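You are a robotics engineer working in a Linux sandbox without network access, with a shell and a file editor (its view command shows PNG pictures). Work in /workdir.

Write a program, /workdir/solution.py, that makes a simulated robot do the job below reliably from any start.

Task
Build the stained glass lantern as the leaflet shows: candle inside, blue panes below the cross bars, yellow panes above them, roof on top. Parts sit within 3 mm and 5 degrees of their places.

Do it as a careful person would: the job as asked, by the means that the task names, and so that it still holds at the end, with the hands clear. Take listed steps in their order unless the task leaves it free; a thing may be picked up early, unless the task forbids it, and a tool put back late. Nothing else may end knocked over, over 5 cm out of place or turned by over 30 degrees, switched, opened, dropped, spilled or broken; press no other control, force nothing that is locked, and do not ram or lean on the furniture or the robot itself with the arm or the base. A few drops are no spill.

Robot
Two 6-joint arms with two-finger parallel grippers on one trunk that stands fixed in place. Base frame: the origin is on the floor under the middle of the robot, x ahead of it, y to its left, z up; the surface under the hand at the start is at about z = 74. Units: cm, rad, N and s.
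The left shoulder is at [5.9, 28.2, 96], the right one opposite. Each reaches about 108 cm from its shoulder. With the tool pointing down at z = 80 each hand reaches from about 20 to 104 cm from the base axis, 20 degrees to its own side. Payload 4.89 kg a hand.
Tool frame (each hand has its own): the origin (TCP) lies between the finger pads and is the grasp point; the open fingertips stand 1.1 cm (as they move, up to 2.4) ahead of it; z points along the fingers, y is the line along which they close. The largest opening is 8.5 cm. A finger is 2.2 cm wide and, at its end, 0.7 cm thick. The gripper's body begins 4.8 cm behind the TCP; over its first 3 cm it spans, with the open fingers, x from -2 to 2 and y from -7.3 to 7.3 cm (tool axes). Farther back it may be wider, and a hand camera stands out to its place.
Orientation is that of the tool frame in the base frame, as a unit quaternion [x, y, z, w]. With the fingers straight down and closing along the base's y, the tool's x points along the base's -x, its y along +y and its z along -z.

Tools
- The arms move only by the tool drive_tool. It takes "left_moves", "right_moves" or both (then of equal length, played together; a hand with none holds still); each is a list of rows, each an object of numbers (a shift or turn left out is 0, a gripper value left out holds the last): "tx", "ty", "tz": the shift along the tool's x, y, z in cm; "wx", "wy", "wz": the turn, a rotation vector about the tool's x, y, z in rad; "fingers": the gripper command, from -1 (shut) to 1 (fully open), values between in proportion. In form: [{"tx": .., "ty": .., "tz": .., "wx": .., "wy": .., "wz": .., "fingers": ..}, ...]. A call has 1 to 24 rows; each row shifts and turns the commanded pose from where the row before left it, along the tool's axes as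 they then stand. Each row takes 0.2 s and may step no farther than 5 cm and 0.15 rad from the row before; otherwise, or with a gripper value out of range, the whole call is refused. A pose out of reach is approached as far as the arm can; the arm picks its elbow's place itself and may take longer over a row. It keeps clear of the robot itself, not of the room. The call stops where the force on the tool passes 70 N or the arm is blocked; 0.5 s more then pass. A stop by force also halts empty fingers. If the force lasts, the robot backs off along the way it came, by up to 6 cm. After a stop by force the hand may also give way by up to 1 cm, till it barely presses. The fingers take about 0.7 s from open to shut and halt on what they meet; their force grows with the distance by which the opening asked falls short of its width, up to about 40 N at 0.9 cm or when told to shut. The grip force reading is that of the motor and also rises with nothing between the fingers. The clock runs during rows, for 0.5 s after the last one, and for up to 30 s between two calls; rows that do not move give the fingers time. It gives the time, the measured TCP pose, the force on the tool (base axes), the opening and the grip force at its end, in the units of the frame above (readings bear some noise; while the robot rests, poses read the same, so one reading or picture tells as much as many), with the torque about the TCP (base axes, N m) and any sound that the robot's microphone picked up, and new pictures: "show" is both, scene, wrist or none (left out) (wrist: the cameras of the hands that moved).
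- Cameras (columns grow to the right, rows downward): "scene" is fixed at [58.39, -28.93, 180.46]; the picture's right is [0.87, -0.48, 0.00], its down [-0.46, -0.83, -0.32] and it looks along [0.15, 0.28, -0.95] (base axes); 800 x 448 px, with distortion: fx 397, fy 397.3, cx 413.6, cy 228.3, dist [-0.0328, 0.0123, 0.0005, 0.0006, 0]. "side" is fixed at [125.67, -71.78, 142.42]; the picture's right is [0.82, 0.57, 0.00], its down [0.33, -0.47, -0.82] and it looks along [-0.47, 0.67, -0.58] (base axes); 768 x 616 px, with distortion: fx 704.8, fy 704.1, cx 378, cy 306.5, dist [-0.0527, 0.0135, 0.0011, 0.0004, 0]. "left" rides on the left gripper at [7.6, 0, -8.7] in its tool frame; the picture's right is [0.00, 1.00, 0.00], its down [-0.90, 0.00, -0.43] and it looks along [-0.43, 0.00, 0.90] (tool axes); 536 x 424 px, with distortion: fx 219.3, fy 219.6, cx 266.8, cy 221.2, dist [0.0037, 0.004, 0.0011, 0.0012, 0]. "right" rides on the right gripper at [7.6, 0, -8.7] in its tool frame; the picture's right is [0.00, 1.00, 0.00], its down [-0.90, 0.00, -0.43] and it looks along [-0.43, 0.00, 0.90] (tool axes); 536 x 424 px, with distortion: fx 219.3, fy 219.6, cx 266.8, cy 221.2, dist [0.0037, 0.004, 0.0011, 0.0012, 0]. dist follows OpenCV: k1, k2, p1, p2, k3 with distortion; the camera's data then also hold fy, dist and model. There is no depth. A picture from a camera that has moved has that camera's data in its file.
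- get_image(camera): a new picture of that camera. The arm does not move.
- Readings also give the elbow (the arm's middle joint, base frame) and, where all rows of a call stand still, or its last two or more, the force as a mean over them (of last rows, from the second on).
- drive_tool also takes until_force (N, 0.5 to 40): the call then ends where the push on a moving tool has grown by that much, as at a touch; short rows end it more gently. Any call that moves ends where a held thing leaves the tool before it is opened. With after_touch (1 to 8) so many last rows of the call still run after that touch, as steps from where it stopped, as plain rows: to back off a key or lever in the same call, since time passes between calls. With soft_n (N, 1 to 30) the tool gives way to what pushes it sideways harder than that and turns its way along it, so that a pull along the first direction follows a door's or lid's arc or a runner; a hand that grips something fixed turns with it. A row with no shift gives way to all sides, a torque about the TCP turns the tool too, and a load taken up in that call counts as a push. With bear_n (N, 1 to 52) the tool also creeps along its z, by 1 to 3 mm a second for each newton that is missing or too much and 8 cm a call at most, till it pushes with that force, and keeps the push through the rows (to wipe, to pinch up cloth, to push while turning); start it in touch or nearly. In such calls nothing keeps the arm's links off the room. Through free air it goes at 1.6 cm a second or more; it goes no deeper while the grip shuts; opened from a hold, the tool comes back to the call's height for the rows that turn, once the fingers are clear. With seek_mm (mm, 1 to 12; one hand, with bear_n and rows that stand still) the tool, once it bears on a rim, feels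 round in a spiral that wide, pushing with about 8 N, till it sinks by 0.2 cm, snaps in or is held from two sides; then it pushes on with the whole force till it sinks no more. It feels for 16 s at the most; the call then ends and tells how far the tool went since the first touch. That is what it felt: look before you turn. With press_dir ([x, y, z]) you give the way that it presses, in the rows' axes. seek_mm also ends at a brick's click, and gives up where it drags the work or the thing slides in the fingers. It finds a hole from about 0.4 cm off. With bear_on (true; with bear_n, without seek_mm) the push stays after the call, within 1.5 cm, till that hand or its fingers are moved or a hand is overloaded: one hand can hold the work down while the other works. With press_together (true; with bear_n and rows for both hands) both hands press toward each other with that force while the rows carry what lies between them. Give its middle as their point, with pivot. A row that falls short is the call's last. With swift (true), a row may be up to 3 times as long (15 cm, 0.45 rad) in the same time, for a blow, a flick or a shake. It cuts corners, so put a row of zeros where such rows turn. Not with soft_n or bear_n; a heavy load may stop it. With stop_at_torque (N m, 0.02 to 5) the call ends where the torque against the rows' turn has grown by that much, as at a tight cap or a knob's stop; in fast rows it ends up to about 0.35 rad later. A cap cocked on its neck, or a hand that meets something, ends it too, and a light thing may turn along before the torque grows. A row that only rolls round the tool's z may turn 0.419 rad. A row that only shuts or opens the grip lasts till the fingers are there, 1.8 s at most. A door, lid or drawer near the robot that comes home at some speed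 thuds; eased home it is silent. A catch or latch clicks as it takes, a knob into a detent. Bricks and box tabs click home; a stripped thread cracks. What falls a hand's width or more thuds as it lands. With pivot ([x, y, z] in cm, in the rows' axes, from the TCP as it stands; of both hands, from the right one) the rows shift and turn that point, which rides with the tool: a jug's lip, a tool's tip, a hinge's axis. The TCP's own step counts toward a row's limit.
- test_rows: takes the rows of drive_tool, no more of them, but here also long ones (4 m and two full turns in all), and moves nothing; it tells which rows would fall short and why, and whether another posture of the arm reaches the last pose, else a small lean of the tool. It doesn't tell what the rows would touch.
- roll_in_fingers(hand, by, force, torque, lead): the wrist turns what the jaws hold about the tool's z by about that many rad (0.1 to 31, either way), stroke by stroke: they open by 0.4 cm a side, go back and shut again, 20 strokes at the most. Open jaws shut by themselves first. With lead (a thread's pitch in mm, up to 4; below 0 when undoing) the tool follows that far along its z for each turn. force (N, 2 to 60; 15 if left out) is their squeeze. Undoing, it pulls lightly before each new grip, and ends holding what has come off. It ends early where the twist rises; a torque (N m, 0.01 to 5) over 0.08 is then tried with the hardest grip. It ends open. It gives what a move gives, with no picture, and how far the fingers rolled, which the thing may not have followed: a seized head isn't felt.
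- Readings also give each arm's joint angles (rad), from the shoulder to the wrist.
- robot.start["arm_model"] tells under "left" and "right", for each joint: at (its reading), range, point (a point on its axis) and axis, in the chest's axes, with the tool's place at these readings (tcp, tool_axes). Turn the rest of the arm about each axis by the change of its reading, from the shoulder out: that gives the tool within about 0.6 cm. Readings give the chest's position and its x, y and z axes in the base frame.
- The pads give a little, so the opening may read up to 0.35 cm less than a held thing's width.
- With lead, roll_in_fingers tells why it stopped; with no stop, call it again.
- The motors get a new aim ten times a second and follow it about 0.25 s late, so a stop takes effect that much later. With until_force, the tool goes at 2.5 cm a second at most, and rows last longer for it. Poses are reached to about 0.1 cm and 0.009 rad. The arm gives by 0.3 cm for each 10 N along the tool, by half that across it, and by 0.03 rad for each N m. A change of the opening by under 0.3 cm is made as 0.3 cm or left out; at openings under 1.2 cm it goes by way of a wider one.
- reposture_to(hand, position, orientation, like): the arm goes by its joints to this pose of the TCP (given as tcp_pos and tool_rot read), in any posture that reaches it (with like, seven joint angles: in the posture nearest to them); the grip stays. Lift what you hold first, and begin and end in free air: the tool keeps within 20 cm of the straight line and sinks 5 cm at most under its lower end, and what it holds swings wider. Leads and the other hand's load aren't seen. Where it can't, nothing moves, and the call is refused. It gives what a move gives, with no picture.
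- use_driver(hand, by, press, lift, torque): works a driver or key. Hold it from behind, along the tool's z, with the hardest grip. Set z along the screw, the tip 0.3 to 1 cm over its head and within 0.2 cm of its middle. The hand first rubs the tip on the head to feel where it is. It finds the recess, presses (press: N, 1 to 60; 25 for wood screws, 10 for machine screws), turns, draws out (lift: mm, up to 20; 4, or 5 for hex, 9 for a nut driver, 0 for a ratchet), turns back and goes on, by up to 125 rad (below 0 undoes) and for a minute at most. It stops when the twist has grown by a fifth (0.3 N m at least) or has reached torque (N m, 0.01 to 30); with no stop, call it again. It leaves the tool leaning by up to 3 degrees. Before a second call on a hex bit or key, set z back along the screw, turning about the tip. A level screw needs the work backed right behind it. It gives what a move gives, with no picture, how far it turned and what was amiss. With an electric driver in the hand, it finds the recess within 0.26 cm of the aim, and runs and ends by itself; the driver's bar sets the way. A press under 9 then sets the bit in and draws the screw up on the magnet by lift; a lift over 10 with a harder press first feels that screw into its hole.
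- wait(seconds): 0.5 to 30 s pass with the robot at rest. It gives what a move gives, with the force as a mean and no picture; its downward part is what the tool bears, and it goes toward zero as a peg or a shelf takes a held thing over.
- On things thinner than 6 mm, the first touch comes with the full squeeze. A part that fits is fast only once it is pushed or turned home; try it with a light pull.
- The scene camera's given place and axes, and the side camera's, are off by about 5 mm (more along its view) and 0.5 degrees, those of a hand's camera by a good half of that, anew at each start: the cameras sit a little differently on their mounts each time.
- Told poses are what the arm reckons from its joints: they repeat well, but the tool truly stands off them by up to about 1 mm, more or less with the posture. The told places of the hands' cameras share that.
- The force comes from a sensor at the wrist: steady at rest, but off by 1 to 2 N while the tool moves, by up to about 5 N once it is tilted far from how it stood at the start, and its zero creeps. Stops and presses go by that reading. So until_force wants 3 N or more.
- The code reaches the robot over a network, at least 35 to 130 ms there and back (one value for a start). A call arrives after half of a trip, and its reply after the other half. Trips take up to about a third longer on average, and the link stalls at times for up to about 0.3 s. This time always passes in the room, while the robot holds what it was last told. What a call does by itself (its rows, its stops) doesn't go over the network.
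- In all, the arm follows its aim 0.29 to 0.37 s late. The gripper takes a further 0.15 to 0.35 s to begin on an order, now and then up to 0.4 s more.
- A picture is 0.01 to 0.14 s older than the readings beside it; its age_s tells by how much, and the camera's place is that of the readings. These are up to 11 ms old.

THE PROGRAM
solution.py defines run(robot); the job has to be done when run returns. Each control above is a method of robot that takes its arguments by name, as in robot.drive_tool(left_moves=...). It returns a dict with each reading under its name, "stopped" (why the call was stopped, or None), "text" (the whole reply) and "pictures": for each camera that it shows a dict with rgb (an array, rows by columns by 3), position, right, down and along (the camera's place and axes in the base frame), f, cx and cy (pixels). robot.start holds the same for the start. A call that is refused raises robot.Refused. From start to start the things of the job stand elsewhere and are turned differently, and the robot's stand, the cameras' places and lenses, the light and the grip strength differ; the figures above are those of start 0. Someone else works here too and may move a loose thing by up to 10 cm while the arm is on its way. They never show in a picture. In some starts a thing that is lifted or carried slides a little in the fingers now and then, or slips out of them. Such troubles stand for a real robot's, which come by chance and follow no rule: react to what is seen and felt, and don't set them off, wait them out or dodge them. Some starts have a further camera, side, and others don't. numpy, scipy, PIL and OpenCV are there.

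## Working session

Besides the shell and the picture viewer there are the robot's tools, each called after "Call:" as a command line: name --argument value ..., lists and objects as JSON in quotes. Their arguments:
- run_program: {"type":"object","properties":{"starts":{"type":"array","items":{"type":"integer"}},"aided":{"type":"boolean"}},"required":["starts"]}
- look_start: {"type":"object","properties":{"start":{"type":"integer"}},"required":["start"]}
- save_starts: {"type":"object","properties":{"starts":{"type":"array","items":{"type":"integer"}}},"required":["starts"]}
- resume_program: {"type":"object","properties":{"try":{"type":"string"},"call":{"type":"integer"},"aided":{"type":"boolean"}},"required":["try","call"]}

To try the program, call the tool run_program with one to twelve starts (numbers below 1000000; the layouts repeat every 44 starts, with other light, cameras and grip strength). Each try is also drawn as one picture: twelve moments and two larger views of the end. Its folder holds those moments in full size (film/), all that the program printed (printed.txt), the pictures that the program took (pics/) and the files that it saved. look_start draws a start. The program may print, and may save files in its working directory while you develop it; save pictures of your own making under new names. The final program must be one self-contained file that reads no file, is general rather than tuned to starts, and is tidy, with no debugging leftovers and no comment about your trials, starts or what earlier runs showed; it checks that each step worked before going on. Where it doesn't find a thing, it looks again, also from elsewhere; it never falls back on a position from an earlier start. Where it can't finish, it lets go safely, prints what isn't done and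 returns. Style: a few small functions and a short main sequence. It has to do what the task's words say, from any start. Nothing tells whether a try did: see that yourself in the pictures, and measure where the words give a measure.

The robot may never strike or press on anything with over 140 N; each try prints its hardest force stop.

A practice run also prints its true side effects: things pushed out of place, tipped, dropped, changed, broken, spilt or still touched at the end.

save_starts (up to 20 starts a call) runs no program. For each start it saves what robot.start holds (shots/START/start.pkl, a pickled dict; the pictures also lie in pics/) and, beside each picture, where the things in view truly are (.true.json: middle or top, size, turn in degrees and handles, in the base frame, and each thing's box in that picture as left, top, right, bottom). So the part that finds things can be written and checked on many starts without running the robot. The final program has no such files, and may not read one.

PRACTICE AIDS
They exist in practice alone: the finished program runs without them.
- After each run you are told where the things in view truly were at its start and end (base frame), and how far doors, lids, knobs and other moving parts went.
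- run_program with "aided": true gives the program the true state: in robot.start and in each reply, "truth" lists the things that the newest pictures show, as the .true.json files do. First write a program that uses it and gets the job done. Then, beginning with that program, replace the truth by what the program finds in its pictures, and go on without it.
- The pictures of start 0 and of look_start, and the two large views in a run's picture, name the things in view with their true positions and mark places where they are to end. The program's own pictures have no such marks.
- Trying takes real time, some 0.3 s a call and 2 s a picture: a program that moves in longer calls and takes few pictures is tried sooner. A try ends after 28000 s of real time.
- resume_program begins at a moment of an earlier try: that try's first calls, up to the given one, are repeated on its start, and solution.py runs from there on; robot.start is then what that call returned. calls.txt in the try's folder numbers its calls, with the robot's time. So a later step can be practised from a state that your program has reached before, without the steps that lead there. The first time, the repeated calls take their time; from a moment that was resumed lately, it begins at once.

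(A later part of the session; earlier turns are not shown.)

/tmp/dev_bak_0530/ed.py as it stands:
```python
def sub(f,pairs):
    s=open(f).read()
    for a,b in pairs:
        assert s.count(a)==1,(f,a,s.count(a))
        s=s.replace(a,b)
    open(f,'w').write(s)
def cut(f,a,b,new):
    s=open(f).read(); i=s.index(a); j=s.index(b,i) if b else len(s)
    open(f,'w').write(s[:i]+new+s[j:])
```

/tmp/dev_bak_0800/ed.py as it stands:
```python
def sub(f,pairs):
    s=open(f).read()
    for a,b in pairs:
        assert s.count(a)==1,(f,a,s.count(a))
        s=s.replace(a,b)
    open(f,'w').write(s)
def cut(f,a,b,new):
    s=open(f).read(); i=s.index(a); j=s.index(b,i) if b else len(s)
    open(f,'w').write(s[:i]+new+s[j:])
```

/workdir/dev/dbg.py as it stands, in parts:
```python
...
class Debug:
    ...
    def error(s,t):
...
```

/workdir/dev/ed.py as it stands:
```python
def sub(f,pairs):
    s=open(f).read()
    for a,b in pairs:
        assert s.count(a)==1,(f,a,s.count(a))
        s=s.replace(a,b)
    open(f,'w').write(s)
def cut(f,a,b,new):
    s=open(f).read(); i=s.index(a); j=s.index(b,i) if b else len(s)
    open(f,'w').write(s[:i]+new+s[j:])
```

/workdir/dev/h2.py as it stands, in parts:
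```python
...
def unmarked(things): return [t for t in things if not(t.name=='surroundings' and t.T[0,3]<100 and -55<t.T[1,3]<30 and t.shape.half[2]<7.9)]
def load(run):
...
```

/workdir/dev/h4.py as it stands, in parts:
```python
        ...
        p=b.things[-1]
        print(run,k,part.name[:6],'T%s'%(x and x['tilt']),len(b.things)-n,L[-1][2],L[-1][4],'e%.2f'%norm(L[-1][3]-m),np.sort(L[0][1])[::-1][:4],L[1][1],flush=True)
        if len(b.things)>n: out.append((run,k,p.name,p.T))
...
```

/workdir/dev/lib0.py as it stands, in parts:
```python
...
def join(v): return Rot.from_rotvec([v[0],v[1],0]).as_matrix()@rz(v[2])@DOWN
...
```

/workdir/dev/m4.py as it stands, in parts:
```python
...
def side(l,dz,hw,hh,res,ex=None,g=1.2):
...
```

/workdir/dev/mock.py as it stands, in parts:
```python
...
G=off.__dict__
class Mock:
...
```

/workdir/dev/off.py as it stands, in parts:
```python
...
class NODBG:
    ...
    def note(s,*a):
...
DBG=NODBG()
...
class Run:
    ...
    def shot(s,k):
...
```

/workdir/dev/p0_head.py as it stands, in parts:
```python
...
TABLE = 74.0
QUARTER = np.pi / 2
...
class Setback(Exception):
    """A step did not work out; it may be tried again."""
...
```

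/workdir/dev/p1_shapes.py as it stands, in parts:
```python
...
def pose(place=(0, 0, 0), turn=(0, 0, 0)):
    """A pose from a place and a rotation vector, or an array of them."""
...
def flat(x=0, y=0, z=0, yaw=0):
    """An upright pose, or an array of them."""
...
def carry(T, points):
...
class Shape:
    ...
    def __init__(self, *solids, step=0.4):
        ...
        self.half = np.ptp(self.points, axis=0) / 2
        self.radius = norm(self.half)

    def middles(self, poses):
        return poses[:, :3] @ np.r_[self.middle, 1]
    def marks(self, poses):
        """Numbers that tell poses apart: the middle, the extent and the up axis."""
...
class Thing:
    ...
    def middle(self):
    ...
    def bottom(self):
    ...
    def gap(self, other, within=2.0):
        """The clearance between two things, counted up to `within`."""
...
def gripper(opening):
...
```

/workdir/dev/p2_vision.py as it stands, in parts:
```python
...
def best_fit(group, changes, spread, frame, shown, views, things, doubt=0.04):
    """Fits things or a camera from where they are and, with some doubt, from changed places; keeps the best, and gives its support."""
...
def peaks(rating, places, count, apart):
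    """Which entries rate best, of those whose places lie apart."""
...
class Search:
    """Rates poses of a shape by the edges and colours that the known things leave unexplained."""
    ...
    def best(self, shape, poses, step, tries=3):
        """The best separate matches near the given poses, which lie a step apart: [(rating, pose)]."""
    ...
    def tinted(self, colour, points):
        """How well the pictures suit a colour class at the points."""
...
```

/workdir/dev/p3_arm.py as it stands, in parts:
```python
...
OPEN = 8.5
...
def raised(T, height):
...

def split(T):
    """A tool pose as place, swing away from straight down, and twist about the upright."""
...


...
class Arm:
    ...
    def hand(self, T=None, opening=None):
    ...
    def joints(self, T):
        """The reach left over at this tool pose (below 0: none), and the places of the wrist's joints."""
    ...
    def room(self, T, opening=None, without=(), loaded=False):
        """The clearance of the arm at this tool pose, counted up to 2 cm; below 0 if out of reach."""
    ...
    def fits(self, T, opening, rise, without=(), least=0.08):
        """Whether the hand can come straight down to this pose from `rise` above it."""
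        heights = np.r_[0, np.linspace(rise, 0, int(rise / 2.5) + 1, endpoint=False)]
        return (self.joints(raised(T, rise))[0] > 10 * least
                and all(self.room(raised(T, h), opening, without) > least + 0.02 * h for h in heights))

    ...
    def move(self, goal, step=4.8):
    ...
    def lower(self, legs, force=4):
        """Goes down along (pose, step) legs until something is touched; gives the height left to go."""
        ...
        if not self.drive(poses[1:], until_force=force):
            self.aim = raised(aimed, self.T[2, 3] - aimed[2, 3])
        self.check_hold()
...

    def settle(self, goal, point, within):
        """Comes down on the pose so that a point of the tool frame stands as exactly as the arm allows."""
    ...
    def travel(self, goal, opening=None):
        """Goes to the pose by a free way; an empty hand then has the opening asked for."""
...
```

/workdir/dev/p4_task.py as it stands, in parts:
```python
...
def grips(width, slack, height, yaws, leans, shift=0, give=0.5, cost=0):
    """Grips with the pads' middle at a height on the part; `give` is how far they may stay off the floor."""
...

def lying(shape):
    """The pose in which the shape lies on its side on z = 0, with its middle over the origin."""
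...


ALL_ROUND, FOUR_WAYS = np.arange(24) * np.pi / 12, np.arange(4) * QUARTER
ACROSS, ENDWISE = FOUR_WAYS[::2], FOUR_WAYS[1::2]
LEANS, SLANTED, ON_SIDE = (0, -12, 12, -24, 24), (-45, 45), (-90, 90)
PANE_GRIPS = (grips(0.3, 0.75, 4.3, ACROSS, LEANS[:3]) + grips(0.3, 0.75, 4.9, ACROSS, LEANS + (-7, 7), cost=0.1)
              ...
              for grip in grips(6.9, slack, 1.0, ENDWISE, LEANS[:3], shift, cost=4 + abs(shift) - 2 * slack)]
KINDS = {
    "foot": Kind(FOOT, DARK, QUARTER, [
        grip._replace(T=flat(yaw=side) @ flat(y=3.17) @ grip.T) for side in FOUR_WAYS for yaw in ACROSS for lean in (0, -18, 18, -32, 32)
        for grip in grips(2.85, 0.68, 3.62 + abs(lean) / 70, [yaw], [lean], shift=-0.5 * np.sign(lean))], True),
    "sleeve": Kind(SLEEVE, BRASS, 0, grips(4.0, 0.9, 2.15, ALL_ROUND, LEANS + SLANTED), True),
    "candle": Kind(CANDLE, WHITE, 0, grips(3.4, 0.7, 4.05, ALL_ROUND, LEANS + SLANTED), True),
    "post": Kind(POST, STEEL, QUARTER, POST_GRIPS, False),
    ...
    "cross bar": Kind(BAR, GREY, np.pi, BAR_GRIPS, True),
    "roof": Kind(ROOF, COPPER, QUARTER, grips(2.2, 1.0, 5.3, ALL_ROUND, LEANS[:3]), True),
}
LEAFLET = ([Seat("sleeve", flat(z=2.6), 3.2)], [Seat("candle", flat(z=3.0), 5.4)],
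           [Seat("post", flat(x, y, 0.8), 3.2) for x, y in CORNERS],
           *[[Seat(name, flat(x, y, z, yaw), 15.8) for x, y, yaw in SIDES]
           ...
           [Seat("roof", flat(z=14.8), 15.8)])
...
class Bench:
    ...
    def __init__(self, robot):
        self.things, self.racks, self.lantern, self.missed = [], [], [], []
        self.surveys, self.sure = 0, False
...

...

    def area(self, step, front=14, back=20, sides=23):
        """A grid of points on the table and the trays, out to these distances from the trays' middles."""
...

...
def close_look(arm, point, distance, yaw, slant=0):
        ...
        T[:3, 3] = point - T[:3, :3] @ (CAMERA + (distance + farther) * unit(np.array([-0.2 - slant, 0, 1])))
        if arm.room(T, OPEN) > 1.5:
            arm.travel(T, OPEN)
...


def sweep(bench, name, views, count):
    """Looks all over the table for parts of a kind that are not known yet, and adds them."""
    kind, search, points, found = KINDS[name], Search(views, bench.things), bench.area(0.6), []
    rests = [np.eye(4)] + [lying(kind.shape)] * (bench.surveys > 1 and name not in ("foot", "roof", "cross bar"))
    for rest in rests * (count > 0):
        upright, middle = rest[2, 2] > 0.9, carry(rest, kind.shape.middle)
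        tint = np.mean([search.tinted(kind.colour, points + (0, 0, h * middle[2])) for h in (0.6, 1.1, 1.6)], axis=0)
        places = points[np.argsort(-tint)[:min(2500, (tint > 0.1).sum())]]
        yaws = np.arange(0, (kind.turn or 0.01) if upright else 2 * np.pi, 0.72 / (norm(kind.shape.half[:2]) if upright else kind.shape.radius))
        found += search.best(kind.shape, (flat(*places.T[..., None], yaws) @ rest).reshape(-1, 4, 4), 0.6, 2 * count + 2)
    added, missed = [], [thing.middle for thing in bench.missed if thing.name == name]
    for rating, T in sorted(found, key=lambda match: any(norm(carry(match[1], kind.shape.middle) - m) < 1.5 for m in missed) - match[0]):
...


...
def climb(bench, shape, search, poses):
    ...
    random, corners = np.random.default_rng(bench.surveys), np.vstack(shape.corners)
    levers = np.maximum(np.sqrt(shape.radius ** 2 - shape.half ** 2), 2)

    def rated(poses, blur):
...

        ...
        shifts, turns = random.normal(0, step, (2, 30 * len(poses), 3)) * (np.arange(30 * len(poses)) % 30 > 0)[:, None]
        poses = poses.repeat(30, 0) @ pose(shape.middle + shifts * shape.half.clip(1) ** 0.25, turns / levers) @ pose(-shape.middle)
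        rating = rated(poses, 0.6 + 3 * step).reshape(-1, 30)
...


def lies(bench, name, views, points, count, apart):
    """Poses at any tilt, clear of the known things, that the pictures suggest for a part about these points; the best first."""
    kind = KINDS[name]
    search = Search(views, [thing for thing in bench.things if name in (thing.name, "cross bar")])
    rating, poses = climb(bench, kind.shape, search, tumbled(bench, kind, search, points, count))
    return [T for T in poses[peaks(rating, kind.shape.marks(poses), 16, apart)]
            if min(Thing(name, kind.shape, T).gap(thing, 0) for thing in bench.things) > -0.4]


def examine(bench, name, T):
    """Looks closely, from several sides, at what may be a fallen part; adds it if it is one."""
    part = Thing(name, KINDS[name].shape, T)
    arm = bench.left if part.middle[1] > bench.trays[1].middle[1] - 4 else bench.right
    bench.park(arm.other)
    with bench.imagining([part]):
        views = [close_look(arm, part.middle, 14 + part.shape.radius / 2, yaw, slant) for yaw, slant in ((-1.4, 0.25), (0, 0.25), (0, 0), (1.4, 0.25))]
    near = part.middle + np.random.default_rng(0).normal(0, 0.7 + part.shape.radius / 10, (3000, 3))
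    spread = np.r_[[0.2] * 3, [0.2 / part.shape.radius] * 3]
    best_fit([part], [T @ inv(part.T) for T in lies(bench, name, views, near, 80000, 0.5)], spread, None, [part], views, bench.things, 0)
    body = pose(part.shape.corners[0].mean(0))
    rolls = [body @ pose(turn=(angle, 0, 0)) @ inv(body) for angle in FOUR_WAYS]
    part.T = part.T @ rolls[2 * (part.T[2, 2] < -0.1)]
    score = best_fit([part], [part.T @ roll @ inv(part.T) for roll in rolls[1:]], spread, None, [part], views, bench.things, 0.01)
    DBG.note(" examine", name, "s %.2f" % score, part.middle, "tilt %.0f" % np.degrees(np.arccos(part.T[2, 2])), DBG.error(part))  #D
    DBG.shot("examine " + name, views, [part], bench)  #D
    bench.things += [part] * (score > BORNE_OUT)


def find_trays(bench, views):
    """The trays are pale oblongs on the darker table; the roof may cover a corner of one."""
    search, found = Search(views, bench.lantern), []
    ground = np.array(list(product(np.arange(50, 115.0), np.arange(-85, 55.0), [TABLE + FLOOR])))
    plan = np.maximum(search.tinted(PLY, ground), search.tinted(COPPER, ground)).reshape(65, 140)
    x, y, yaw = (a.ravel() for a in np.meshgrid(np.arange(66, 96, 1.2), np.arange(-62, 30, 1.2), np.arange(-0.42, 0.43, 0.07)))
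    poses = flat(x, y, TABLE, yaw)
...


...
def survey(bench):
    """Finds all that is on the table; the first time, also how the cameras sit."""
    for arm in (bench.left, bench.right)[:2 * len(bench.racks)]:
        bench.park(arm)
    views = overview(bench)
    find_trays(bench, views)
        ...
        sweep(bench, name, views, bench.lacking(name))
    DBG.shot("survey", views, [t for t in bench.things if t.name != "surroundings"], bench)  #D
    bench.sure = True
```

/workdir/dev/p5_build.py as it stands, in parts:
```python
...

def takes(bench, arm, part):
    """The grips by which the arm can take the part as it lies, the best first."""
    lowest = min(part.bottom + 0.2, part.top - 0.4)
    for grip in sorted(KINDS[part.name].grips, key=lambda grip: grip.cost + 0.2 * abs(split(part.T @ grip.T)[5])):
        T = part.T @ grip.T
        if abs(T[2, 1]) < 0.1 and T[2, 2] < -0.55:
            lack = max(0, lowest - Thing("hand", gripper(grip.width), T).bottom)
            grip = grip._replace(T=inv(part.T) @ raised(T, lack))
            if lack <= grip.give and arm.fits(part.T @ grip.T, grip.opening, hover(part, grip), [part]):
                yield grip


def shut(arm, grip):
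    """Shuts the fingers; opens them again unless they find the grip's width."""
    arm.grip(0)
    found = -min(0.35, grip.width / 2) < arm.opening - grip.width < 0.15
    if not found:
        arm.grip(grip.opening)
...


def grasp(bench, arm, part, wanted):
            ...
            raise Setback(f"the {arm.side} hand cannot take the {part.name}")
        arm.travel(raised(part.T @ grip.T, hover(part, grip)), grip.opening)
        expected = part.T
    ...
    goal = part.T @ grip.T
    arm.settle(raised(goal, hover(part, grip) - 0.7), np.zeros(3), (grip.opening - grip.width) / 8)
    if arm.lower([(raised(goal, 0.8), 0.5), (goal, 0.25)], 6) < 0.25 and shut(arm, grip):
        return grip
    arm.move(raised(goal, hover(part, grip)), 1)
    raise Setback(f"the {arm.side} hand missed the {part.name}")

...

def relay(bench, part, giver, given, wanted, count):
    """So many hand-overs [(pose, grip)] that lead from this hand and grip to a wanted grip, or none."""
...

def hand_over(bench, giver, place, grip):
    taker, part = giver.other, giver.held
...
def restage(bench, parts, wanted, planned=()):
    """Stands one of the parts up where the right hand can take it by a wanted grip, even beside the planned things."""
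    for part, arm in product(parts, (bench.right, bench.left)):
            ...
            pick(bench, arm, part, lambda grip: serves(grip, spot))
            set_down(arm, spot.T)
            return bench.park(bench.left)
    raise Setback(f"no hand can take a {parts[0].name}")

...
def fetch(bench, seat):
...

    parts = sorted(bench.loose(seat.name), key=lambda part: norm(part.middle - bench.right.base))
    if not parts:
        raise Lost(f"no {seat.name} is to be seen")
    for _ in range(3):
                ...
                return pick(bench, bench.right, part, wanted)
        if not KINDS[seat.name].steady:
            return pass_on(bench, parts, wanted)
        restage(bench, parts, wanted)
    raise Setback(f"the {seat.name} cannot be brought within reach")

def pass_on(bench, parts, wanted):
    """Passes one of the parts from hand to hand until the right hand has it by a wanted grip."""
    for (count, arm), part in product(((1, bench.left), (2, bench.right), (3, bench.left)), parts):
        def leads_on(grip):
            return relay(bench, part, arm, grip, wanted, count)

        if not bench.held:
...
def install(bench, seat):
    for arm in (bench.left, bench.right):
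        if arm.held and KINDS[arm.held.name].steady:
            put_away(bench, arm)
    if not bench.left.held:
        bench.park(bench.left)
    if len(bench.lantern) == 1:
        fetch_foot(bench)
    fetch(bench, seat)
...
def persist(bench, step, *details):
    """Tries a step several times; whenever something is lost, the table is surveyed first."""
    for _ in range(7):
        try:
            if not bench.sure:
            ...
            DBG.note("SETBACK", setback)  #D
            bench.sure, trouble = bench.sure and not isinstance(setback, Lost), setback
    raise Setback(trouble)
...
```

```bash
cd /workdir/dev; python - <<'E'
from ed import *
sub('p4_task.py',[("    bench.things += [part] * (score > BORNE_OUT)\n","    if score > BORNE_OUT:\n        bench.things.append(part)\n")])
E
(python h4.py 1 5 > /tmp/o1 2>&1 & python h4.py 8 23 > /tmp/o2 2>&1; wait); cat /tmp/o1 /tmp/o2
```

```text
1 38 blue p T79 1 s 0.75 tilt 78 e0.12 [0.754 0.753 0.653 0.65 ] [0.753 0.072 0.743 0.081]
1 40 blue p T27 1 s 0.66 tilt 27 e0.08 [0.657 0.657 0.628 0.607] [0.659 0.118 0.649 0.108]
1 42 cross  T0 0 s 0.29 tilt 92 e0.38 [0.287 0.281 0.265 0.258] [0.288 0.246 0.278 0.245]
1 44 cross  T0 1 s 0.50 tilt 1 e0.10 [0.301 0.289 0.287 0.277] [0.317 0.5   0.307 0.497]
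1 46 yellow T58 1 s 0.42 tilt 66 e0.23 [0.48  0.467 0.324 0.289] [0.416 0.056 0.398 0.056]
1 48 yellow T0 1 s 0.59 tilt 1 e0.20 [0.588 0.565 0.563 0.507] [0.59  0.108 0.58  0.111]
1 50 roof TNone 1 s 0.55 tilt 0 e4.38 [0.281 0.26  0.209 0.19 ] [0.554 0.044 0.307 0.029]
5 14 sleeve T0 1 s 0.65 tilt 0 e0.11 [0.652 0.649 0.583 0.58 ] [0.652 0.186 0.569 0.215]
5 16 candle T58 1 s 0.54 tilt 57 e0.08 [0.535 0.522 0.459 0.269] [0.536 0.065 0.508 0.083]
5 18 post T95 1 s 0.66 tilt 95 e0.09 [0.656 0.616 0.575 0.562] [0.655 0.111 0.645 0.111]
5 20 post T90 1 s 0.61 tilt 90 e0.47 [0.614 0.572 0.569 0.498] [0.606 0.022 0.596 0.022]
5 22 post T95 1 s 0.58 tilt 95 e0.24 [0.573 0.567 0.565 0.562] [0.576 0.026 0.565 0.026]
5 25 roof TNone 1 s 0.62 tilt 0 e2.74 [0.617 0.615 0.389 0.297] [ 0.617  0.031 -0.01   0.04 ]
8 20 sleeve T7 1 s 0.65 tilt 7 e0.08 [0.65  0.646 0.569 0.55 ] [0.65  0.212 0.564 0.211]
8 22 candle T90 1 s 0.55 tilt 89 e0.08 [0.546 0.54  0.516 0.314] [0.547 0.091 0.502 0.09 ]
8 24 post T75 1 s 0.55 tilt 75 e1.17 [0.549 0.509 0.465 0.46 ] [0.545 0.076 0.535 0.076]
8 26 post T90 1 s 0.55 tilt 90 e0.87 [0.543 0.496 0.49  0.482] [0.549 0.072 0.539 0.073]
8 28 post T72 1 s 0.57 tilt 72 e0.22 [0.57  0.563 0.555 0.515] [0.57  0.178 0.56  0.178]
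8 30 blue p T58 1 s 0.58 tilt 59 e0.03 [0.583 0.579 0.405 0.336] [0.581 0.131 0.571 0.136]
8 32 cross  T0 1 s 0.46 tilt 4 e0.51 [0.462 0.441 0.381 0.36 ] [0.462 0.332 0.452 0.333]
8 34 roof TNone 1 s 0.61 tilt 2 e3.34 [0.608 0.56  0.338 0.257] [0.608 0.022 0.224 0.051]
23 20 sleeve T2 1 s 0.52 tilt 2 e0.12 [0.512 0.51  0.462 0.37 ] [0.515 0.124 0.466 0.133]
23 22 candle T0 1 s 0.58 tilt 179 e1.86 [0.562 0.239 0.231 0.137] [0.567 0.047 0.578 0.046]
23 24 post T96 1 s 0.54 tilt 84 e0.16 [0.538 0.507 0.476 0.466] [0.538 0.162 0.528 0.162]
23 26 post T90 1 s 0.57 tilt 90 e0.08 [0.561 0.555 0.545 0.492] [ 0.571 -0.064  0.56  -0.063]
23 28 post T89 1 s 0.54 tilt 84 e7.89 [0.518 0.51  0.485 0.469] [0.541 0.158 0.531 0.158]
23 30 cross  T4 1 s 0.38 tilt 4 e0.11 [0.379 0.358 0.274 0.269] [0.382 0.26  0.372 0.26 ]
23 32 roof TNone 1 s 0.53 tilt 2 e5.64 [0.532 0.255 0.224 0.204] [0.533 0.037 0.12  0.044]
```

```bash
cd /workdir/dev; cat > /tmp/e.py <<'E'
from ed import *
cut('p4_task.py','def lies(bench','def find_trays','''def lies(bench, name, views, points, count, apart):
    """Poses at any tilt that the pictures suggest for a part about these points, the best first."""
    kind = KINDS[name]
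    search = Search(views, [thing for thing in bench.things if name in (thing.name, "cross bar")])
    rating, poses = climb(bench, kind.shape, search, tumbled(bench, kind, search, points, count))
    return [T for T in poses[peaks(rating, kind.shape.marks(poses), 16, apart)] if bench.has_room(Thing(name, kind.shape, T))]


def examine(bench, name, T):
    """Looks closely, from several sides, at what may be a fallen part; adds it if it is one."""
    part = Thing(name, KINDS[name].shape, T)
    arm, shape = bench.left if part.middle[1] > bench.trays[1].middle[1] - 4 else bench.right, part.shape
    bench.park(arm.other)
    with bench.imagining([part]):
        views = [close_look(arm, part.middle, 14 + shape.radius / 2, yaw, slant) for yaw, slant in ((-1.4, 0.25), (0, 0.25), (0, 0), (1.4, 0.25))]

    def choose(poses, doubt=0.0):
        changes = [T @ inv(part.T) for T in poses if bench.has_room(Thing(name, shape, T))]
        return best_fit([part], changes, np.r_[[0.3] * 3, 0.3 / shape.levers], part.T @ pose(shape.middle), [part], views, bench.things, doubt)

    choose(lies(bench, name, views, part.middle + np.random.default_rng(0).normal(0, 0.7 + shape.radius / 10, (3000, 3)), 80000, 0.5))
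    body = pose(shape.corners[0].mean(0))
    rolls = [body @ pose(turn=(angle, 0, 0)) @ inv(body) for angle in FOUR_WAYS]
    for _ in range(3):
        choose(part.T @ np.array(rolls[1:] + [pose(axis * step) for axis, step in product(np.eye(3), (-0.9, -0.45, -0.2, 0.2, 0.45, 0.9))]))
    part.T = part.T @ rolls[2 * (part.T[2, 2] < -0.1)]
    score = choose([part.T @ rolls[2]], 0.01)
    DBG.note(" examine", name, "s %.2f" % score, part.middle, "tilt %.0f" % np.degrees(np.arccos(part.T[2, 2])), DBG.error(part))  #D
    DBG.shot("examine " + name, views, [part], bench)  #D
    if score > BORNE_OUT:
        bench.things.append(part)


''')
sub('p4_task.py',[('''    levers = np.maximum(np.sqrt(shape.radius ** 2 - shape.half ** 2), 2)
''',''),("turns / levers","turns / shape.levers"),
('''    def area(self, step''','''    def has_room(self, part):
        return part.bottom > TABLE - 0.4 and all(part.gap(thing, 0) > -0.4 for thing in self.things)

    def area(self, step''')])
sub('p1_shapes.py',[('''        self.radius = norm(self.half)
''','''        self.radius = norm(self.half)
        self.levers = np.sqrt(self.radius ** 2 - self.half ** 2).clip(2)
''')])
sub('h4.py',[("np.sort(L[0][1])[::-1][:4],L[1][1]","np.array([l[1].max() for l in L[:4]]),L[4][1]")])
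E
PYTHONPATH=. python /tmp/e.py;(python h4.py 1 5 > /tmp/o1 2>&1 & python h4.py 8 23 > /tmp/o2 2>&1; wait); cat /tmp/o1 /tmp/o2
```

```text
1 38 blue p T79 1 s 0.75 tilt 78 e0.12 [0.754 0.754 0.754 0.754] [0.753 0.743]
1 40 blue p T27 1 s 0.66 tilt 27 e0.08 [0.659 0.663 0.66  0.66 ] [0.659 0.649]
1 42 cross  T0 1 s 0.31 tilt 91 e0.10 [0.293 0.314 0.315 0.314] [0.313 0.303]
1 44 cross  T0 1 s 0.52 tilt 2 e0.09 [0.303 0.523 0.52  0.52 ] [0.52 0.51]
1 46 yellow T58 1 s 0.53 tilt 58 e0.15 [0.474 0.486 0.533 0.533] [0.533 0.523]
1 48 yellow T0 1 s 0.59 tilt 1 e0.20 [0.588 0.591 0.591 0.591] [0.59 0.58]
1 50 roof TNone 1 s 0.58 tilt 0 e4.41 [0.283 0.585 0.585 0.585] [0.585]
5 14 sleeve T0 1 s 0.65 tilt 0 e0.11 [0.653 0.652 0.652 0.652] [0.652 0.557]
5 16 candle T58 1 s 0.53 tilt 57 e0.08 [0.533 0.538 0.536 0.536] [0.53  0.504]
5 18 post T95 1 s 0.66 tilt 95 e0.09 [0.655 0.656 0.656 0.656] [0.655 0.645]
5 20 post T90 1 s 0.63 tilt 90 e0.32 [0.613 0.627 0.638 0.634] [0.631 0.621]
5 22 post T95 1 s 0.58 tilt 84 e0.23 [0.575 0.575 0.575 0.575] [0.575 0.565]
5 25 roof TNone 1 s 0.62 tilt 0 e2.74 [0.617 0.617 0.617 0.617] [0.617]
8 20 sleeve T7 1 s 0.65 tilt 7 e0.08 [0.651 0.652 0.653 0.653] [0.65  0.569]
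8 22 candle T90 1 s 0.54 tilt 89 e0.08 [0.541 0.544 0.547 0.544] [0.538 0.5  ]
8 24 post T75 1 s 0.59 tilt 75 e0.07 [0.548 0.577 0.585 0.585] [0.585 0.575]
8 26 post T90 1 s 0.58 tilt 90 e0.06 [0.547 0.581 0.582 0.581] [0.581 0.571]
8 28 post T72 1 s 0.58 tilt 72 e0.10 [0.57  0.574 0.575 0.576] [0.575 0.565]
8 30 blue p T58 1 s 0.72 tilt 58 e0.10 [0.696 0.717 0.716 0.716] [0.716 0.706]
8 32 cross  T0 1 s 0.59 tilt 3 e0.07 [0.462 0.589 0.589 0.589] [0.589 0.579]
8 34 roof TNone 1 s 0.61 tilt 2 e3.34 [0.608 0.608 0.608 0.608] [0.608]
23 20 sleeve T2 1 s 0.52 tilt 2 e0.12 [0.518 0.518 0.517 0.517] [0.515 0.474]
23 22 candle T0 1 s 0.55 tilt 1 e0.13 [0.568 0.576 0.577 0.576] [0.551]
23 24 post T96 1 s 0.55 tilt 84 e0.17 [0.538 0.547 0.548 0.548] [0.548 0.538]
23 26 post T90 1 s 0.57 tilt 90 e0.07 [0.572 0.573 0.573 0.573] [0.573 0.563]
23 28 post T89 1 s 0.54 tilt 84 e8.01 [0.538 0.543 0.544 0.543] [0.543 0.533]
23 30 cross  T4 1 s 0.38 tilt 4 e0.11 [0.379 0.381 0.382 0.382] [0.382 0.372]
23 32 roof TNone 1 s 0.53 tilt 2 e5.64 [0.532 0.533 0.533 0.533] [0.533]
```

```bash
cd /workdir/dev; cat > /tmp/e.py <<'E'
from ed import *
sub('p3_arm.py',[('''def split(T):''','''def backed(T, height):
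    """The tool pose so much higher, by the steepest way that keeps a thing between the open fingers."""
    return pose(height * ((0, 0, 1) - T[2, 1] * T[:3, 1]) / (1 - T[2, 1] ** 2)) @ T


def split(T):'''),
('''        """Whether the hand can come straight down to this pose from `rise` above it."""''','''        """Whether the hand can come down to this pose from `rise` above it."""'''),
('''        return (self.joints(raised(T, rise))[0] > 10 * least
                and all(self.room(raised(T, h), opening, without) > least + 0.02 * h for h in heights))''',
'''        return (T[2, 2] < -0.55 and self.joints(backed(T, rise))[0] > 10 * least
                and all(self.room(backed(T, h), opening, without) > least + 0.02 * h for h in heights))'''),
("self.aim = raised(aimed, self.T[2, 3] - aimed[2, 3])","self.aim = backed(aimed, self.T[2, 3] - aimed[2, 3])"),
])
cut('p4_task.py','def lying(shape)','ALL_ROUND, FOUR_WAYS','''def turned(some, middle, turn):
    """The grips, turned about a point of the part."""
    return [grip._replace(T=pose(middle, turn) @ pose(np.negative(middle)) @ grip.T) for grip in some]


def round_grips(width, slack, heights):
    """Grips on a round part: from its top, from its side and from its bottom."""
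    return (grips(width, slack, heights[0], ALL_ROUND, LEANS + (-45, 45)) + grips(width, slack, heights[1], ALL_ROUND[::2], ON_SIDE)
            + grips(width, slack, heights[2], ALL_ROUND[::2], (-135, 135, 180)))


''')
cut('p4_task.py','LEANS, SLANTED, ON_SIDE','KINDS = {','''LEANS, ON_SIDE = (0, -12, 12, -24, 24), (-90, 90)
PANE_GRIPS = (grips(0.3, 0.75, 4.3, ACROSS, LEANS[:3]) + grips(0.3, 0.75, 4.9, ACROSS, LEANS + (-7, 7), cost=0.1)
              + grips(0.3, 0.75, 4.3, ACROSS, (0,), -0.4, cost=0.2) + grips(0.3, 0.75, 4.9, ACROSS, (0,), -0.5, cost=0.3)
              + grips(0.3, 0.75, 3.3, ACROSS, (-30, -35, -40, -45, -55, -90), -3.0)
              + [grip for height in (2.7, 1.6, 3.8) for grip in grips(6.9, 0.45, height, ENDWISE, (-90, 90, -60, 60, -35, 35), give=1.3, cost=1)]
              + turned(grips(5.4, 0.6, 2.7, ENDWISE, (-90, 90, -60, 60, -120, 120), give=1.3, cost=1), (0, 0, 2.7), (0, QUARTER, 0)))
POST_GRIPS = grips(1.4, 0.9, 11.8, FOUR_WAYS, (0,))
POST_GRIPS += [grip for height, leans in product((7.5, 5.5, 3.5, 9.5, 11.5, 1.5, 13.5), (ON_SIDE, (-65, 65, -115, 115)))
               for grip in grips(1.4, 0.65, height, FOUR_WAYS, leans, give=1.0, cost=abs(height - 7) / 4 + len(leans))]
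BAR_GRIPS = [grip for slack, shift in product((0.6, 0.3), (0, -0.7, 0.7, -1.8, 1.8))
             for grip in grips(0.9, slack, 1.0, ACROSS, LEANS[:3], shift, cost=abs(shift) + 1.2 - 2 * slack)]
BAR_GRIPS += [grip for slack, shift in product((0.6, 0.3), (0, -0.5, 0.5, -0.9, 0.9))
              for grip in grips(6.9, slack, 1.0, ENDWISE, LEANS[:3], shift, cost=4 + abs(shift) - 2 * slack)]
BAR_GRIPS += [grip for roll, shift in product((-QUARTER, QUARTER), (-2.2, 2.2, 0))
              for grip in turned(grips(1.0, 0.5, 1.0, ACROSS, LEANS[:3], shift, cost=5), (0, 0, 0.5), (roll, 0, 0))]
''')
sub('p4_task.py',[("grips(4.0, 0.9, 2.15, ALL_ROUND, LEANS + SLANTED)","round_grips(4.0, 0.9, (2.15, 0.6, 0.65))"),
("grips(3.4, 0.7, 4.05, ALL_ROUND, LEANS + SLANTED)","round_grips(3.4, 0.7, (4.05, 1.3, 1.0))"),
("grips(2.2, 1.0, 5.3, ALL_ROUND, LEANS[:3])","grips(2.2, 1.0, 5.5, ALL_ROUND, LEANS + (-40, 40))"),
('''    def has_room(self, part):
        return part.bottom > TABLE - 0.4 and all(part.gap(thing, 0) > -0.4 for thing in self.things)
''','''    def shafts(self, name):
        """Poses of a part on its ways into the lantern."""
        return np.array([self.foot.T @ seat.T @ flat(z=z) for step in LEAFLET for seat in step if seat.name == name
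                         for z in np.arange(0, seat.entry - seat.T[2, 3], 0.3)])

    def has_room(self, part):
        """Whether the part could really be there."""
        entering = norm(part.shape.middles(self.shafts(part.name)) - part.middle, axis=1).min() < 0.4 and abs(part.T[2, 2]) > 0.98
        return entering or (part.bottom > TABLE - 0.4 and all(part.gap(thing, 0) > -0.4 for thing in self.things))
'''),
("climb(bench, kind.shape, search, tumbled(bench, kind, search, points, count))","climb(bench, kind.shape, search, np.vstack([tumbled(bench, kind, search, points, count), bench.shafts(name)]))"),
("        if arm.room(T, OPEN) > 1.5:","        if arm.room(T, None if arm.held else OPEN, loaded=True) > 1.5:"),
('''def find_trays(bench, views):''','''def find_fallen(bench, views, known):
    """Examines the parts that have turned up in new places, then looks at any tilt for those still lacking."""
    for part in [thing for thing in bench.things if known and bench.group(thing) == [thing] and thing.name in KINDS]:
        if part not in bench.held and all(norm(part.middle - thing.middle) > 0.5 or thing.T[2, 2] < 0.99 for thing in known):
            bench.things.remove(part)
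            examine(bench, part.name, part.T)
    points = (bench.area(0.6, 16, 24)[:, None] + np.arange(0.3, 9, 0.6)[:, None] * (0, 0, 1)).reshape(-1, 3)
    for name in KINDS:
        for T in lies(bench, name, views, points, 300000, 3)[:5] if bench.lacking(name) > 0 else []:
            if bench.lacking(name):
                examine(bench, name, T)


def find_trays(bench, views):'''),
('''    for arm in (bench.left, bench.right)[:2 * len(bench.racks)]:
        bench.park(arm)
    views = overview(bench)''','''    known = [thing for thing in bench.things if thing.name in KINDS and all(norm(thing.middle - lost.middle) > 0.1 for lost in bench.missed)]
    for arm in (bench.left, bench.right)[:2 * len(bench.racks)]:
        bench.park(arm)
    views = overview(bench)'''),
('''    DBG.shot("survey", views, [t for t in bench.things if t.name != "surroundings"], bench)  #D
''','''    DBG.shot("survey", views, [t for t in bench.things if t.name != "surroundings"], bench)  #D
    find_fallen(bench, views, known)
'''),
])
cut('p4_task.py','def sweep(bench','    added, missed =','''def sweep(bench, name, views, count):
    """Looks all over the table for upright parts of a kind that are not known yet, and adds them."""
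    kind, search, points = KINDS[name], Search(views, bench.things), bench.area(0.6)
    tint = np.mean([search.tinted(kind.colour, points + (0, 0, h * kind.shape.middle[2])) for h in (0.6, 1.1, 1.6)], axis=0)
    places = points[np.argsort(-tint)[:min(2500, (tint > 0.1).sum())]]
    yaws = np.arange(0, kind.turn or 0.01, 0.72 / norm(kind.shape.half[:2]))
    found = search.best(kind.shape, flat(*places.T[..., None], yaws).reshape(-1, 4, 4), 0.6, 2 * count + 2) if count > 0 else []
''')
cut('p5_build.py','def takes(bench','def shut(','''def takes(bench, arm, part):
    """The grips by which the arm can take the part as it lies, the best first."""
    def drawbacks(grip):
        T = part.T @ grip.T
        return grip.cost + 0.2 * abs(split(T)[5]) + 5 * abs(T[2, 1]) + 3 * sum(norm(T - tried) < 0.7 for tried in bench.failed)

    lowest = min(part.bottom + 0.2, part.top - 0.3)
    for grip in sorted(KINDS[part.name].grips, key=drawbacks):
        T = part.T @ grip.T
        if abs(T[2, 1]) < 0.7 and T[2, 2] < -0.55:
            lack = max(0, lowest - Thing("hand", gripper(grip.width), T).bottom)
            grip = grip._replace(T=inv(part.T) @ backed(T, lack))
            if lack <= grip.give and arm.fits(part.T @ grip.T, grip.opening, hover(part, grip), [part]):
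                yield grip


''')
sub('p5_build.py',[("arm.travel(raised(part.T @ grip.T, hover(part, grip)), grip.opening)","arm.travel(backed(part.T @ grip.T, hover(part, grip)), grip.opening)"),
("arm.settle(raised(goal, hover(part, grip) - 0.7)","arm.settle(backed(goal, hover(part, grip) - 0.7)"),
("arm.lower([(raised(goal, 0.8), 0.5), (goal, 0.25)], 6)","arm.lower([(backed(goal, 0.8), 0.5), (goal, 0.25)], 6)"),
("    arm.move(raised(goal, hover(part, grip)), 1)\n","    bench.failed.append(goal)\n    arm.move(backed(goal, hover(part, grip)), 1)\n"),
('''            set_down(arm, spot.T)
            return bench.park(bench.left)
    raise Setback(f"no hand can take a {parts[0].name}")''','''            set_down(arm, spot.T)
            bench.park(bench.left)
            return True'''),
('''    """Stands one of the parts up where the right hand can take it by a wanted grip, even beside the planned things."""''',
 '''    """Stands one of the parts up where the right hand can take it by a wanted grip, even beside the planned things, if it can."""'''),
('''        if not KINDS[seat.name].steady:
            return pass_on(bench, parts, wanted)
        restage(bench, parts, wanted)
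''','''        if bench.held or not KINDS[seat.name].steady or not restage(bench, parts, wanted):
            return pass_on(bench, parts, wanted)
'''),
('''    parts = sorted(bench.loose(seat.name), key=lambda part: norm(part.middle - bench.right.base))
''','''    parts = sorted(bench.loose(seat.name), key=lambda part: norm(part.middle - bench.right.base))
    parts = [part for part in parts if part in bench.held or part.gap(Thing("site", TOWER, bench.foot.T)) < 0.3] or parts
'''),
('''    for arm in (bench.left, bench.right):
        if arm.held and KINDS[arm.held.name].steady:
            put_away(bench, arm)
''','''    for arm in (bench.left, bench.right):
        if arm.held and KINDS[arm.held.name].steady and inv(arm.hold)[2, 2] < -0.6:
            put_away(bench, arm)
    for part in bench.loose(seat.name):
        if part not in bench.held and norm(part.middle - carry(bench.foot.T @ seat.T, part.shape.middle)) < 0.3:
            return bench.lantern.append(part)
'''),
('''    for _ in range(7):
        try:''','''    for attempt in range(8):
        try:'''),
("bench.sure and not isinstance(setback, Lost), setback","bench.sure and not isinstance(setback, Lost) and attempt % 2 == 0, setback"),
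('''    """Tries a step several times; whenever something is lost, the table is surveyed first."""''','''    """Tries a step several times; when something is lost or trouble recurs, the table is surveyed first."""'''),
])
cut('p5_build.py','def relay(bench','def hand_over','''def relay(bench, part, giver, given, wanted, count, solved):
    """So many hand-overs [(pose, grip)] that lead from this hand and grip to a wanted grip, or none."""
    taker, holding, problem = giver.other, giver.hand(given.T, given.opening), (part, giver, given.T.tobytes(), count)

    def ways():
        for taken in sorted(KINDS[part.name].grips, key=lambda grip: grip.cost):
            if (abs(taken.T[:3, 2] @ given.T[:3, 2] - 0.35) < 0.5 and (count > 1 or taken.T[2, 2] < -0.85)
                    and holding.gap(taker.hand(taken.T, taken.opening)) > 0.35):
                onward = relay(bench, part, taker, taken, wanted, count - 1, solved) if count > 1 else []
                if onward or (count == 1 and wanted(taken)):
                    place = meeting(bench, part, *(given, taken)[::1 if taker is bench.right else -1])
                    if place is not None:
                        yield [(place, taken), *onward]

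    if problem not in solved:
        solved[problem] = next(ways(), [])
    return solved[problem]


''')
sub('p5_build.py',[('''    for (count, arm), part in product(((1, bench.left), (2, bench.right), (3, bench.left)), parts):
        def leads_on(grip):
            return relay(bench, part, arm, grip, wanted, count)
''','''    solved = {}
    for (count, arm), part in product(((1, bench.left), (2, bench.right), (3, bench.left)), parts):
        def leads_on(grip):
            return relay(bench, part, arm, grip, wanted, count, solved)
''')])
sub('p4_task.py',[("        self.things, self.racks, self.lantern, self.missed = [], [], [], []","        self.things, self.racks, self.lantern, self.missed, self.failed = [], [], [], [], []")])
E
PYTHONPATH=. python /tmp/e.py; cat > mock2.py <<'E'
"""mock recovery of examined fallen parts"""
from mock import *
from h2 import unmarked
def recover(things,lan,part,label):
    m=Mock(); m.Refused=KeyboardInterrupt; b=Bench(m); b.things+=things+[part]; b.lantern+=lan; b.surveys=2
    b.racks=[[t] for t in sorted([t for t in things if t.name=='tray'],key=lambda t:t.T[1,3])]
    seats=[s for st in LEAFLET for s in st]; seat=next(s for s in seats if s.name==part.name)
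    b.things[:]=[t for t in b.things if t is part or t.name!=part.name or t in lan or setattr(t,'name','other') is None]
    log=[]
    def note(*a):
        if a[0] in('install',' restage',' hand over',' nudge'): log.append(a[0].strip()[:4]+':'+''.join(str(x)[0] for x in a if isinstance(x,str) and x in('left','right')))
    DBG.note=note
    G.update(locate=lambda *a,**k:True); Arm.look=lambda s:None
    t0=time.process_time()
    try:
        b.park(b.left); fetch(b,seat); r='ok lean %.0f'%np.degrees(np.arccos(-inv(b.right.hold)[2,2]))
    except Setback as e: r='SETBACK %s'%e+' @'+' '.join(f.name for f in traceback.extract_tb(e.__traceback__)[2:])
    print(label,part.name,'tilt %.0f'%np.degrees(np.arccos(part.T[2,2].clip(-1,1))),r,*log,'cpu %.0f'%(time.process_time()-t0),flush=True)
    return b
if __name__=='__main__':
    for run,k,name,T in pickle.load(open('/tmp/exam_%s.pkl'%sys.argv[1],'rb')):
        if sys.argv[2:] and f'{run}_{k}' not in sys.argv[2:]: continue
        tag,V,things,shown,lan=Run('013_start'+run).shot(k)
        recover([t for t in unmarked(things) if t is not shown[0]],lan,Thing(name,KINDS[name].shape,T),f'{run}_{k}')
E
(timeout 550 python mock2.py 1 > /tmp/o1 2>&1 & timeout 550 python mock2.py 8 > /tmp/o2 2>&1; wait); cat /tmp/o1 /tmp/o2
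```

```text
1_38 blue pane tilt 78 SETBACK no hand can bring a blue pane @pass_on cpu 1
1_40 blue pane tilt 27 SETBACK no hand can bring a blue pane @pass_on cpu 0
1_42 cross bar tilt 91 SETBACK no hand can bring a cross bar @pass_on cpu 0
1_44 cross bar tilt 2 ok lean 0 inst: cpu 1
1_46 yellow pane tilt 58 SETBACK no hand can bring a yellow pane @pass_on cpu 1
1_48 yellow pane tilt 1 SETBACK no hand can bring a yellow pane @pass_on cpu 0
/workdir/dev/mock2.py:16: RuntimeWarning: invalid value encountered in arccos
  b.park(b.left); fetch(b,seat); r='ok lean %.0f'%np.degrees(np.arccos(-inv(b.right.hold)[2,2]))
1_50 roof tilt 0 ok lean nan inst: cpu 0
5_14 sleeve tilt 0 ok lean 0 inst: cpu 0
5_16 candle tilt 57 ok lean 24 inst: cpu 0
5_18 post tilt 45 ok lean 0 inst:r hand:l hand:r cpu 2
5_20 post tilt 32 ok lean 0 inst:l hand:r cpu 2
5_22 post tilt 84 SETBACK no hand can bring a post @pass_on cpu 1
5_25 roof tilt 0 ok lean 0 inst: cpu 0
8_20 sleeve tilt 7 ok lean 0 inst: cpu 0
8_22 candle tilt 89 SETBACK no hand can bring a candle @pass_on cpu 0
8_24 post tilt 45 ok lean 0 inst:r hand:l hand:r cpu 2
8_26 post tilt 45 ok lean 0 inst:r hand:l hand:r cpu 2
8_28 post tilt 45 ok lean 0 inst:r hand:l hand:r cpu 1
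8_30 blue pane tilt 58 SETBACK no hand can bring a blue pane @pass_on cpu 0
8_32 cross bar tilt 3 ok lean 12 inst: cpu 1
8_34 roof tilt 2 ok lean 0 inst: cpu 0
23_20 sleeve tilt 2 ok lean 0 inst: cpu 0
23_22 candle tilt 1 ok lean 0 inst: cpu 0
23_24 post tilt 45 ok lean 0 inst:r hand:l hand:r cpu 3
23_26 post tilt 45 ok lean 0 inst:r hand:l hand:r cpu 1
23_28 post tilt 45 ok lean 0 inst:r hand:l hand:r cpu 2
23_30 cross bar tilt 4 ok lean 12 inst: cpu 0
23_32 roof tilt 2 ok lean 0 inst: cpu 0
```

```bash
cd /workdir/dev; cat > g3.py <<'E'
from mock import *
from h2 import unmarked
C=[c for f in('1','8') for c in pickle.load(open('/tmp/exam_%s.pkl'%f,'rb'))]
def why(things,part,label):
    m=Mock(); b=Bench(m); b.things+=things+[part]; res=[]
    lowest=min(part.bottom+.2,part.top-.3)
    for arm in(b.right,b.left):
      for i,g in enumerate(KINDS[part.name].grips):
        T=part.T@g.T
        if abs(T[2,1])<.7 and T[2,2]<-.55:
            lack=max(0,lowest-Thing('hand',gripper(g.width),T).bottom); T=backed(T,lack)
            if lack>g.give or arm.joints(T)[0]<0: continue
            worst=min(((min(arm.hand(backed(T,h),g.opening).gap(t),9)-.02*h,t.name,h) for h in np.arange(0,hover(part,g),1.5) for t in things),key=lambda x:x[0])
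            res.append((round(worst[0],2),worst[1],worst[2],arm.side[0],'w%.1f'%g.width,'lean%.0f'%np.degrees(np.arccos(g.T[2,2].clip(-1,1)*-1)),'y%.2f'%T[2,1],'z%.1f'%g.T[2,3],'fl%.2f'%(arm.hand(T,g.opening).bottom-TABLE)))
    res.sort(key=lambda r:-r[0]); print(label,part.name,part.middle,len(res),'takes',[len(list(takes(b,a,part))) for a in (b.right,b.left)])
    for r in res[:6:2]: print('    ',*r)
if __name__=='__main__':
  for run,k,name,T in C:
    if f'{run}_{k}' in sys.argv[1:]:
        tag,V,things,shown,lan=Run('013_start'+run).shot(k)
        why([t for t in unmarked(things) if t is not shown[0]],Thing(name,KINDS[name].shape,T),f'{run}_{k}')
E
python g3.py 1_38 1_40 1_42 1_46 1_48 5_22 8_22 8_30
```

```text
1_38 blue pane [83.43  -1.187 75.065] 37 takes [1, 2]
     0.23 post 1.5 r w6.9 lean60 y0.09 z2.0 fl0.47
     0.22 tray 0.0 r w6.9 lean35 y-0.09 z2.2 fl0.40
     -0.07 cross bar 0.0 r w6.9 lean35 y-0.09 z3.3 fl0.40
1_40 blue pane [76.33  -7.231 76.522] 38 takes [0, 0]
     0.34 foot 0.0 l w0.3 lean30 y-0.45 z4.6 fl1.23
     -0.02 foot 0.0 l w6.9 lean60 y0.02 z4.2 fl2.32
     -0.14 foot 0.0 l w6.9 lean60 y0.02 z3.1 fl1.33
1_42 cross bar [82.922 -4.951 74.468] 14 takes [0, 0]
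     -0.7 post 0.0 r w1.0 lean90 y0.02 z0.5 fl0.22
     -0.71 candle 0.0 l w1.0 lean90 y0.02 z0.5 fl0.22
     -1.19 post 1.5 l w1.0 lean90 y0.02 z0.5 fl0.22
1_46 yellow pane [71.578 12.499 76.176] 17 takes [2, 3]
     0.36 yellow pane 0.0 r w6.9 lean60 y-0.02 z3.1 fl1.46
     0.11 holder 0.0 r w6.9 lean60 y-0.02 z4.2 fl2.03
     0.09 holder 0.0 r w6.9 lean35 y-0.02 z4.4 fl1.68
1_48 yellow pane [75.618 13.957 77.494] 64 takes [0, 0]
     -0.14 yellow pane 0.0 l w6.9 lean35 y-0.02 z4.4 fl3.38
     -0.15 yellow pane 1.5 l w0.3 lean35 y0.01 z4.5 fl2.66
     -0.15 yellow pane 1.5 l w0.3 lean45 y0.01 z4.4 fl2.61
5_22 post [ 72.503 -13.322  75.304] 78 takes [0, 0]
     1.03 foot 0.0 r w1.4 lean90 y-0.25 z1.5 fl-0.19
     1.03 foot 0.0 l w1.4 lean90 y-0.25 z1.5 fl-0.19
     0.99 foot 0.0 r w1.4 lean90 y-0.25 z3.5 fl-0.19
8_22 candle [ 88.824 -33.532  75.658] 4 takes [0, 0]
     -0.63 roof 0.0 r w3.4 lean90 y0.50 z1.3 fl-0.10
     -0.8 foot 0.0 r w3.4 lean90 y0.01 z1.3 fl0.85
8_30 blue pane [86.995 -3.109 76.065] 9 takes [1, 0]
     0.32 blue pane 0.0 r w6.9 lean60 y-0.01 z3.1 fl1.40
     -0.14 blue pane 3.0 r w6.9 lean35 y-0.01 z4.4 fl1.63
     -0.38 blue pane 0.0 r w6.9 lean60 y-0.01 z2.0 fl0.99
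```

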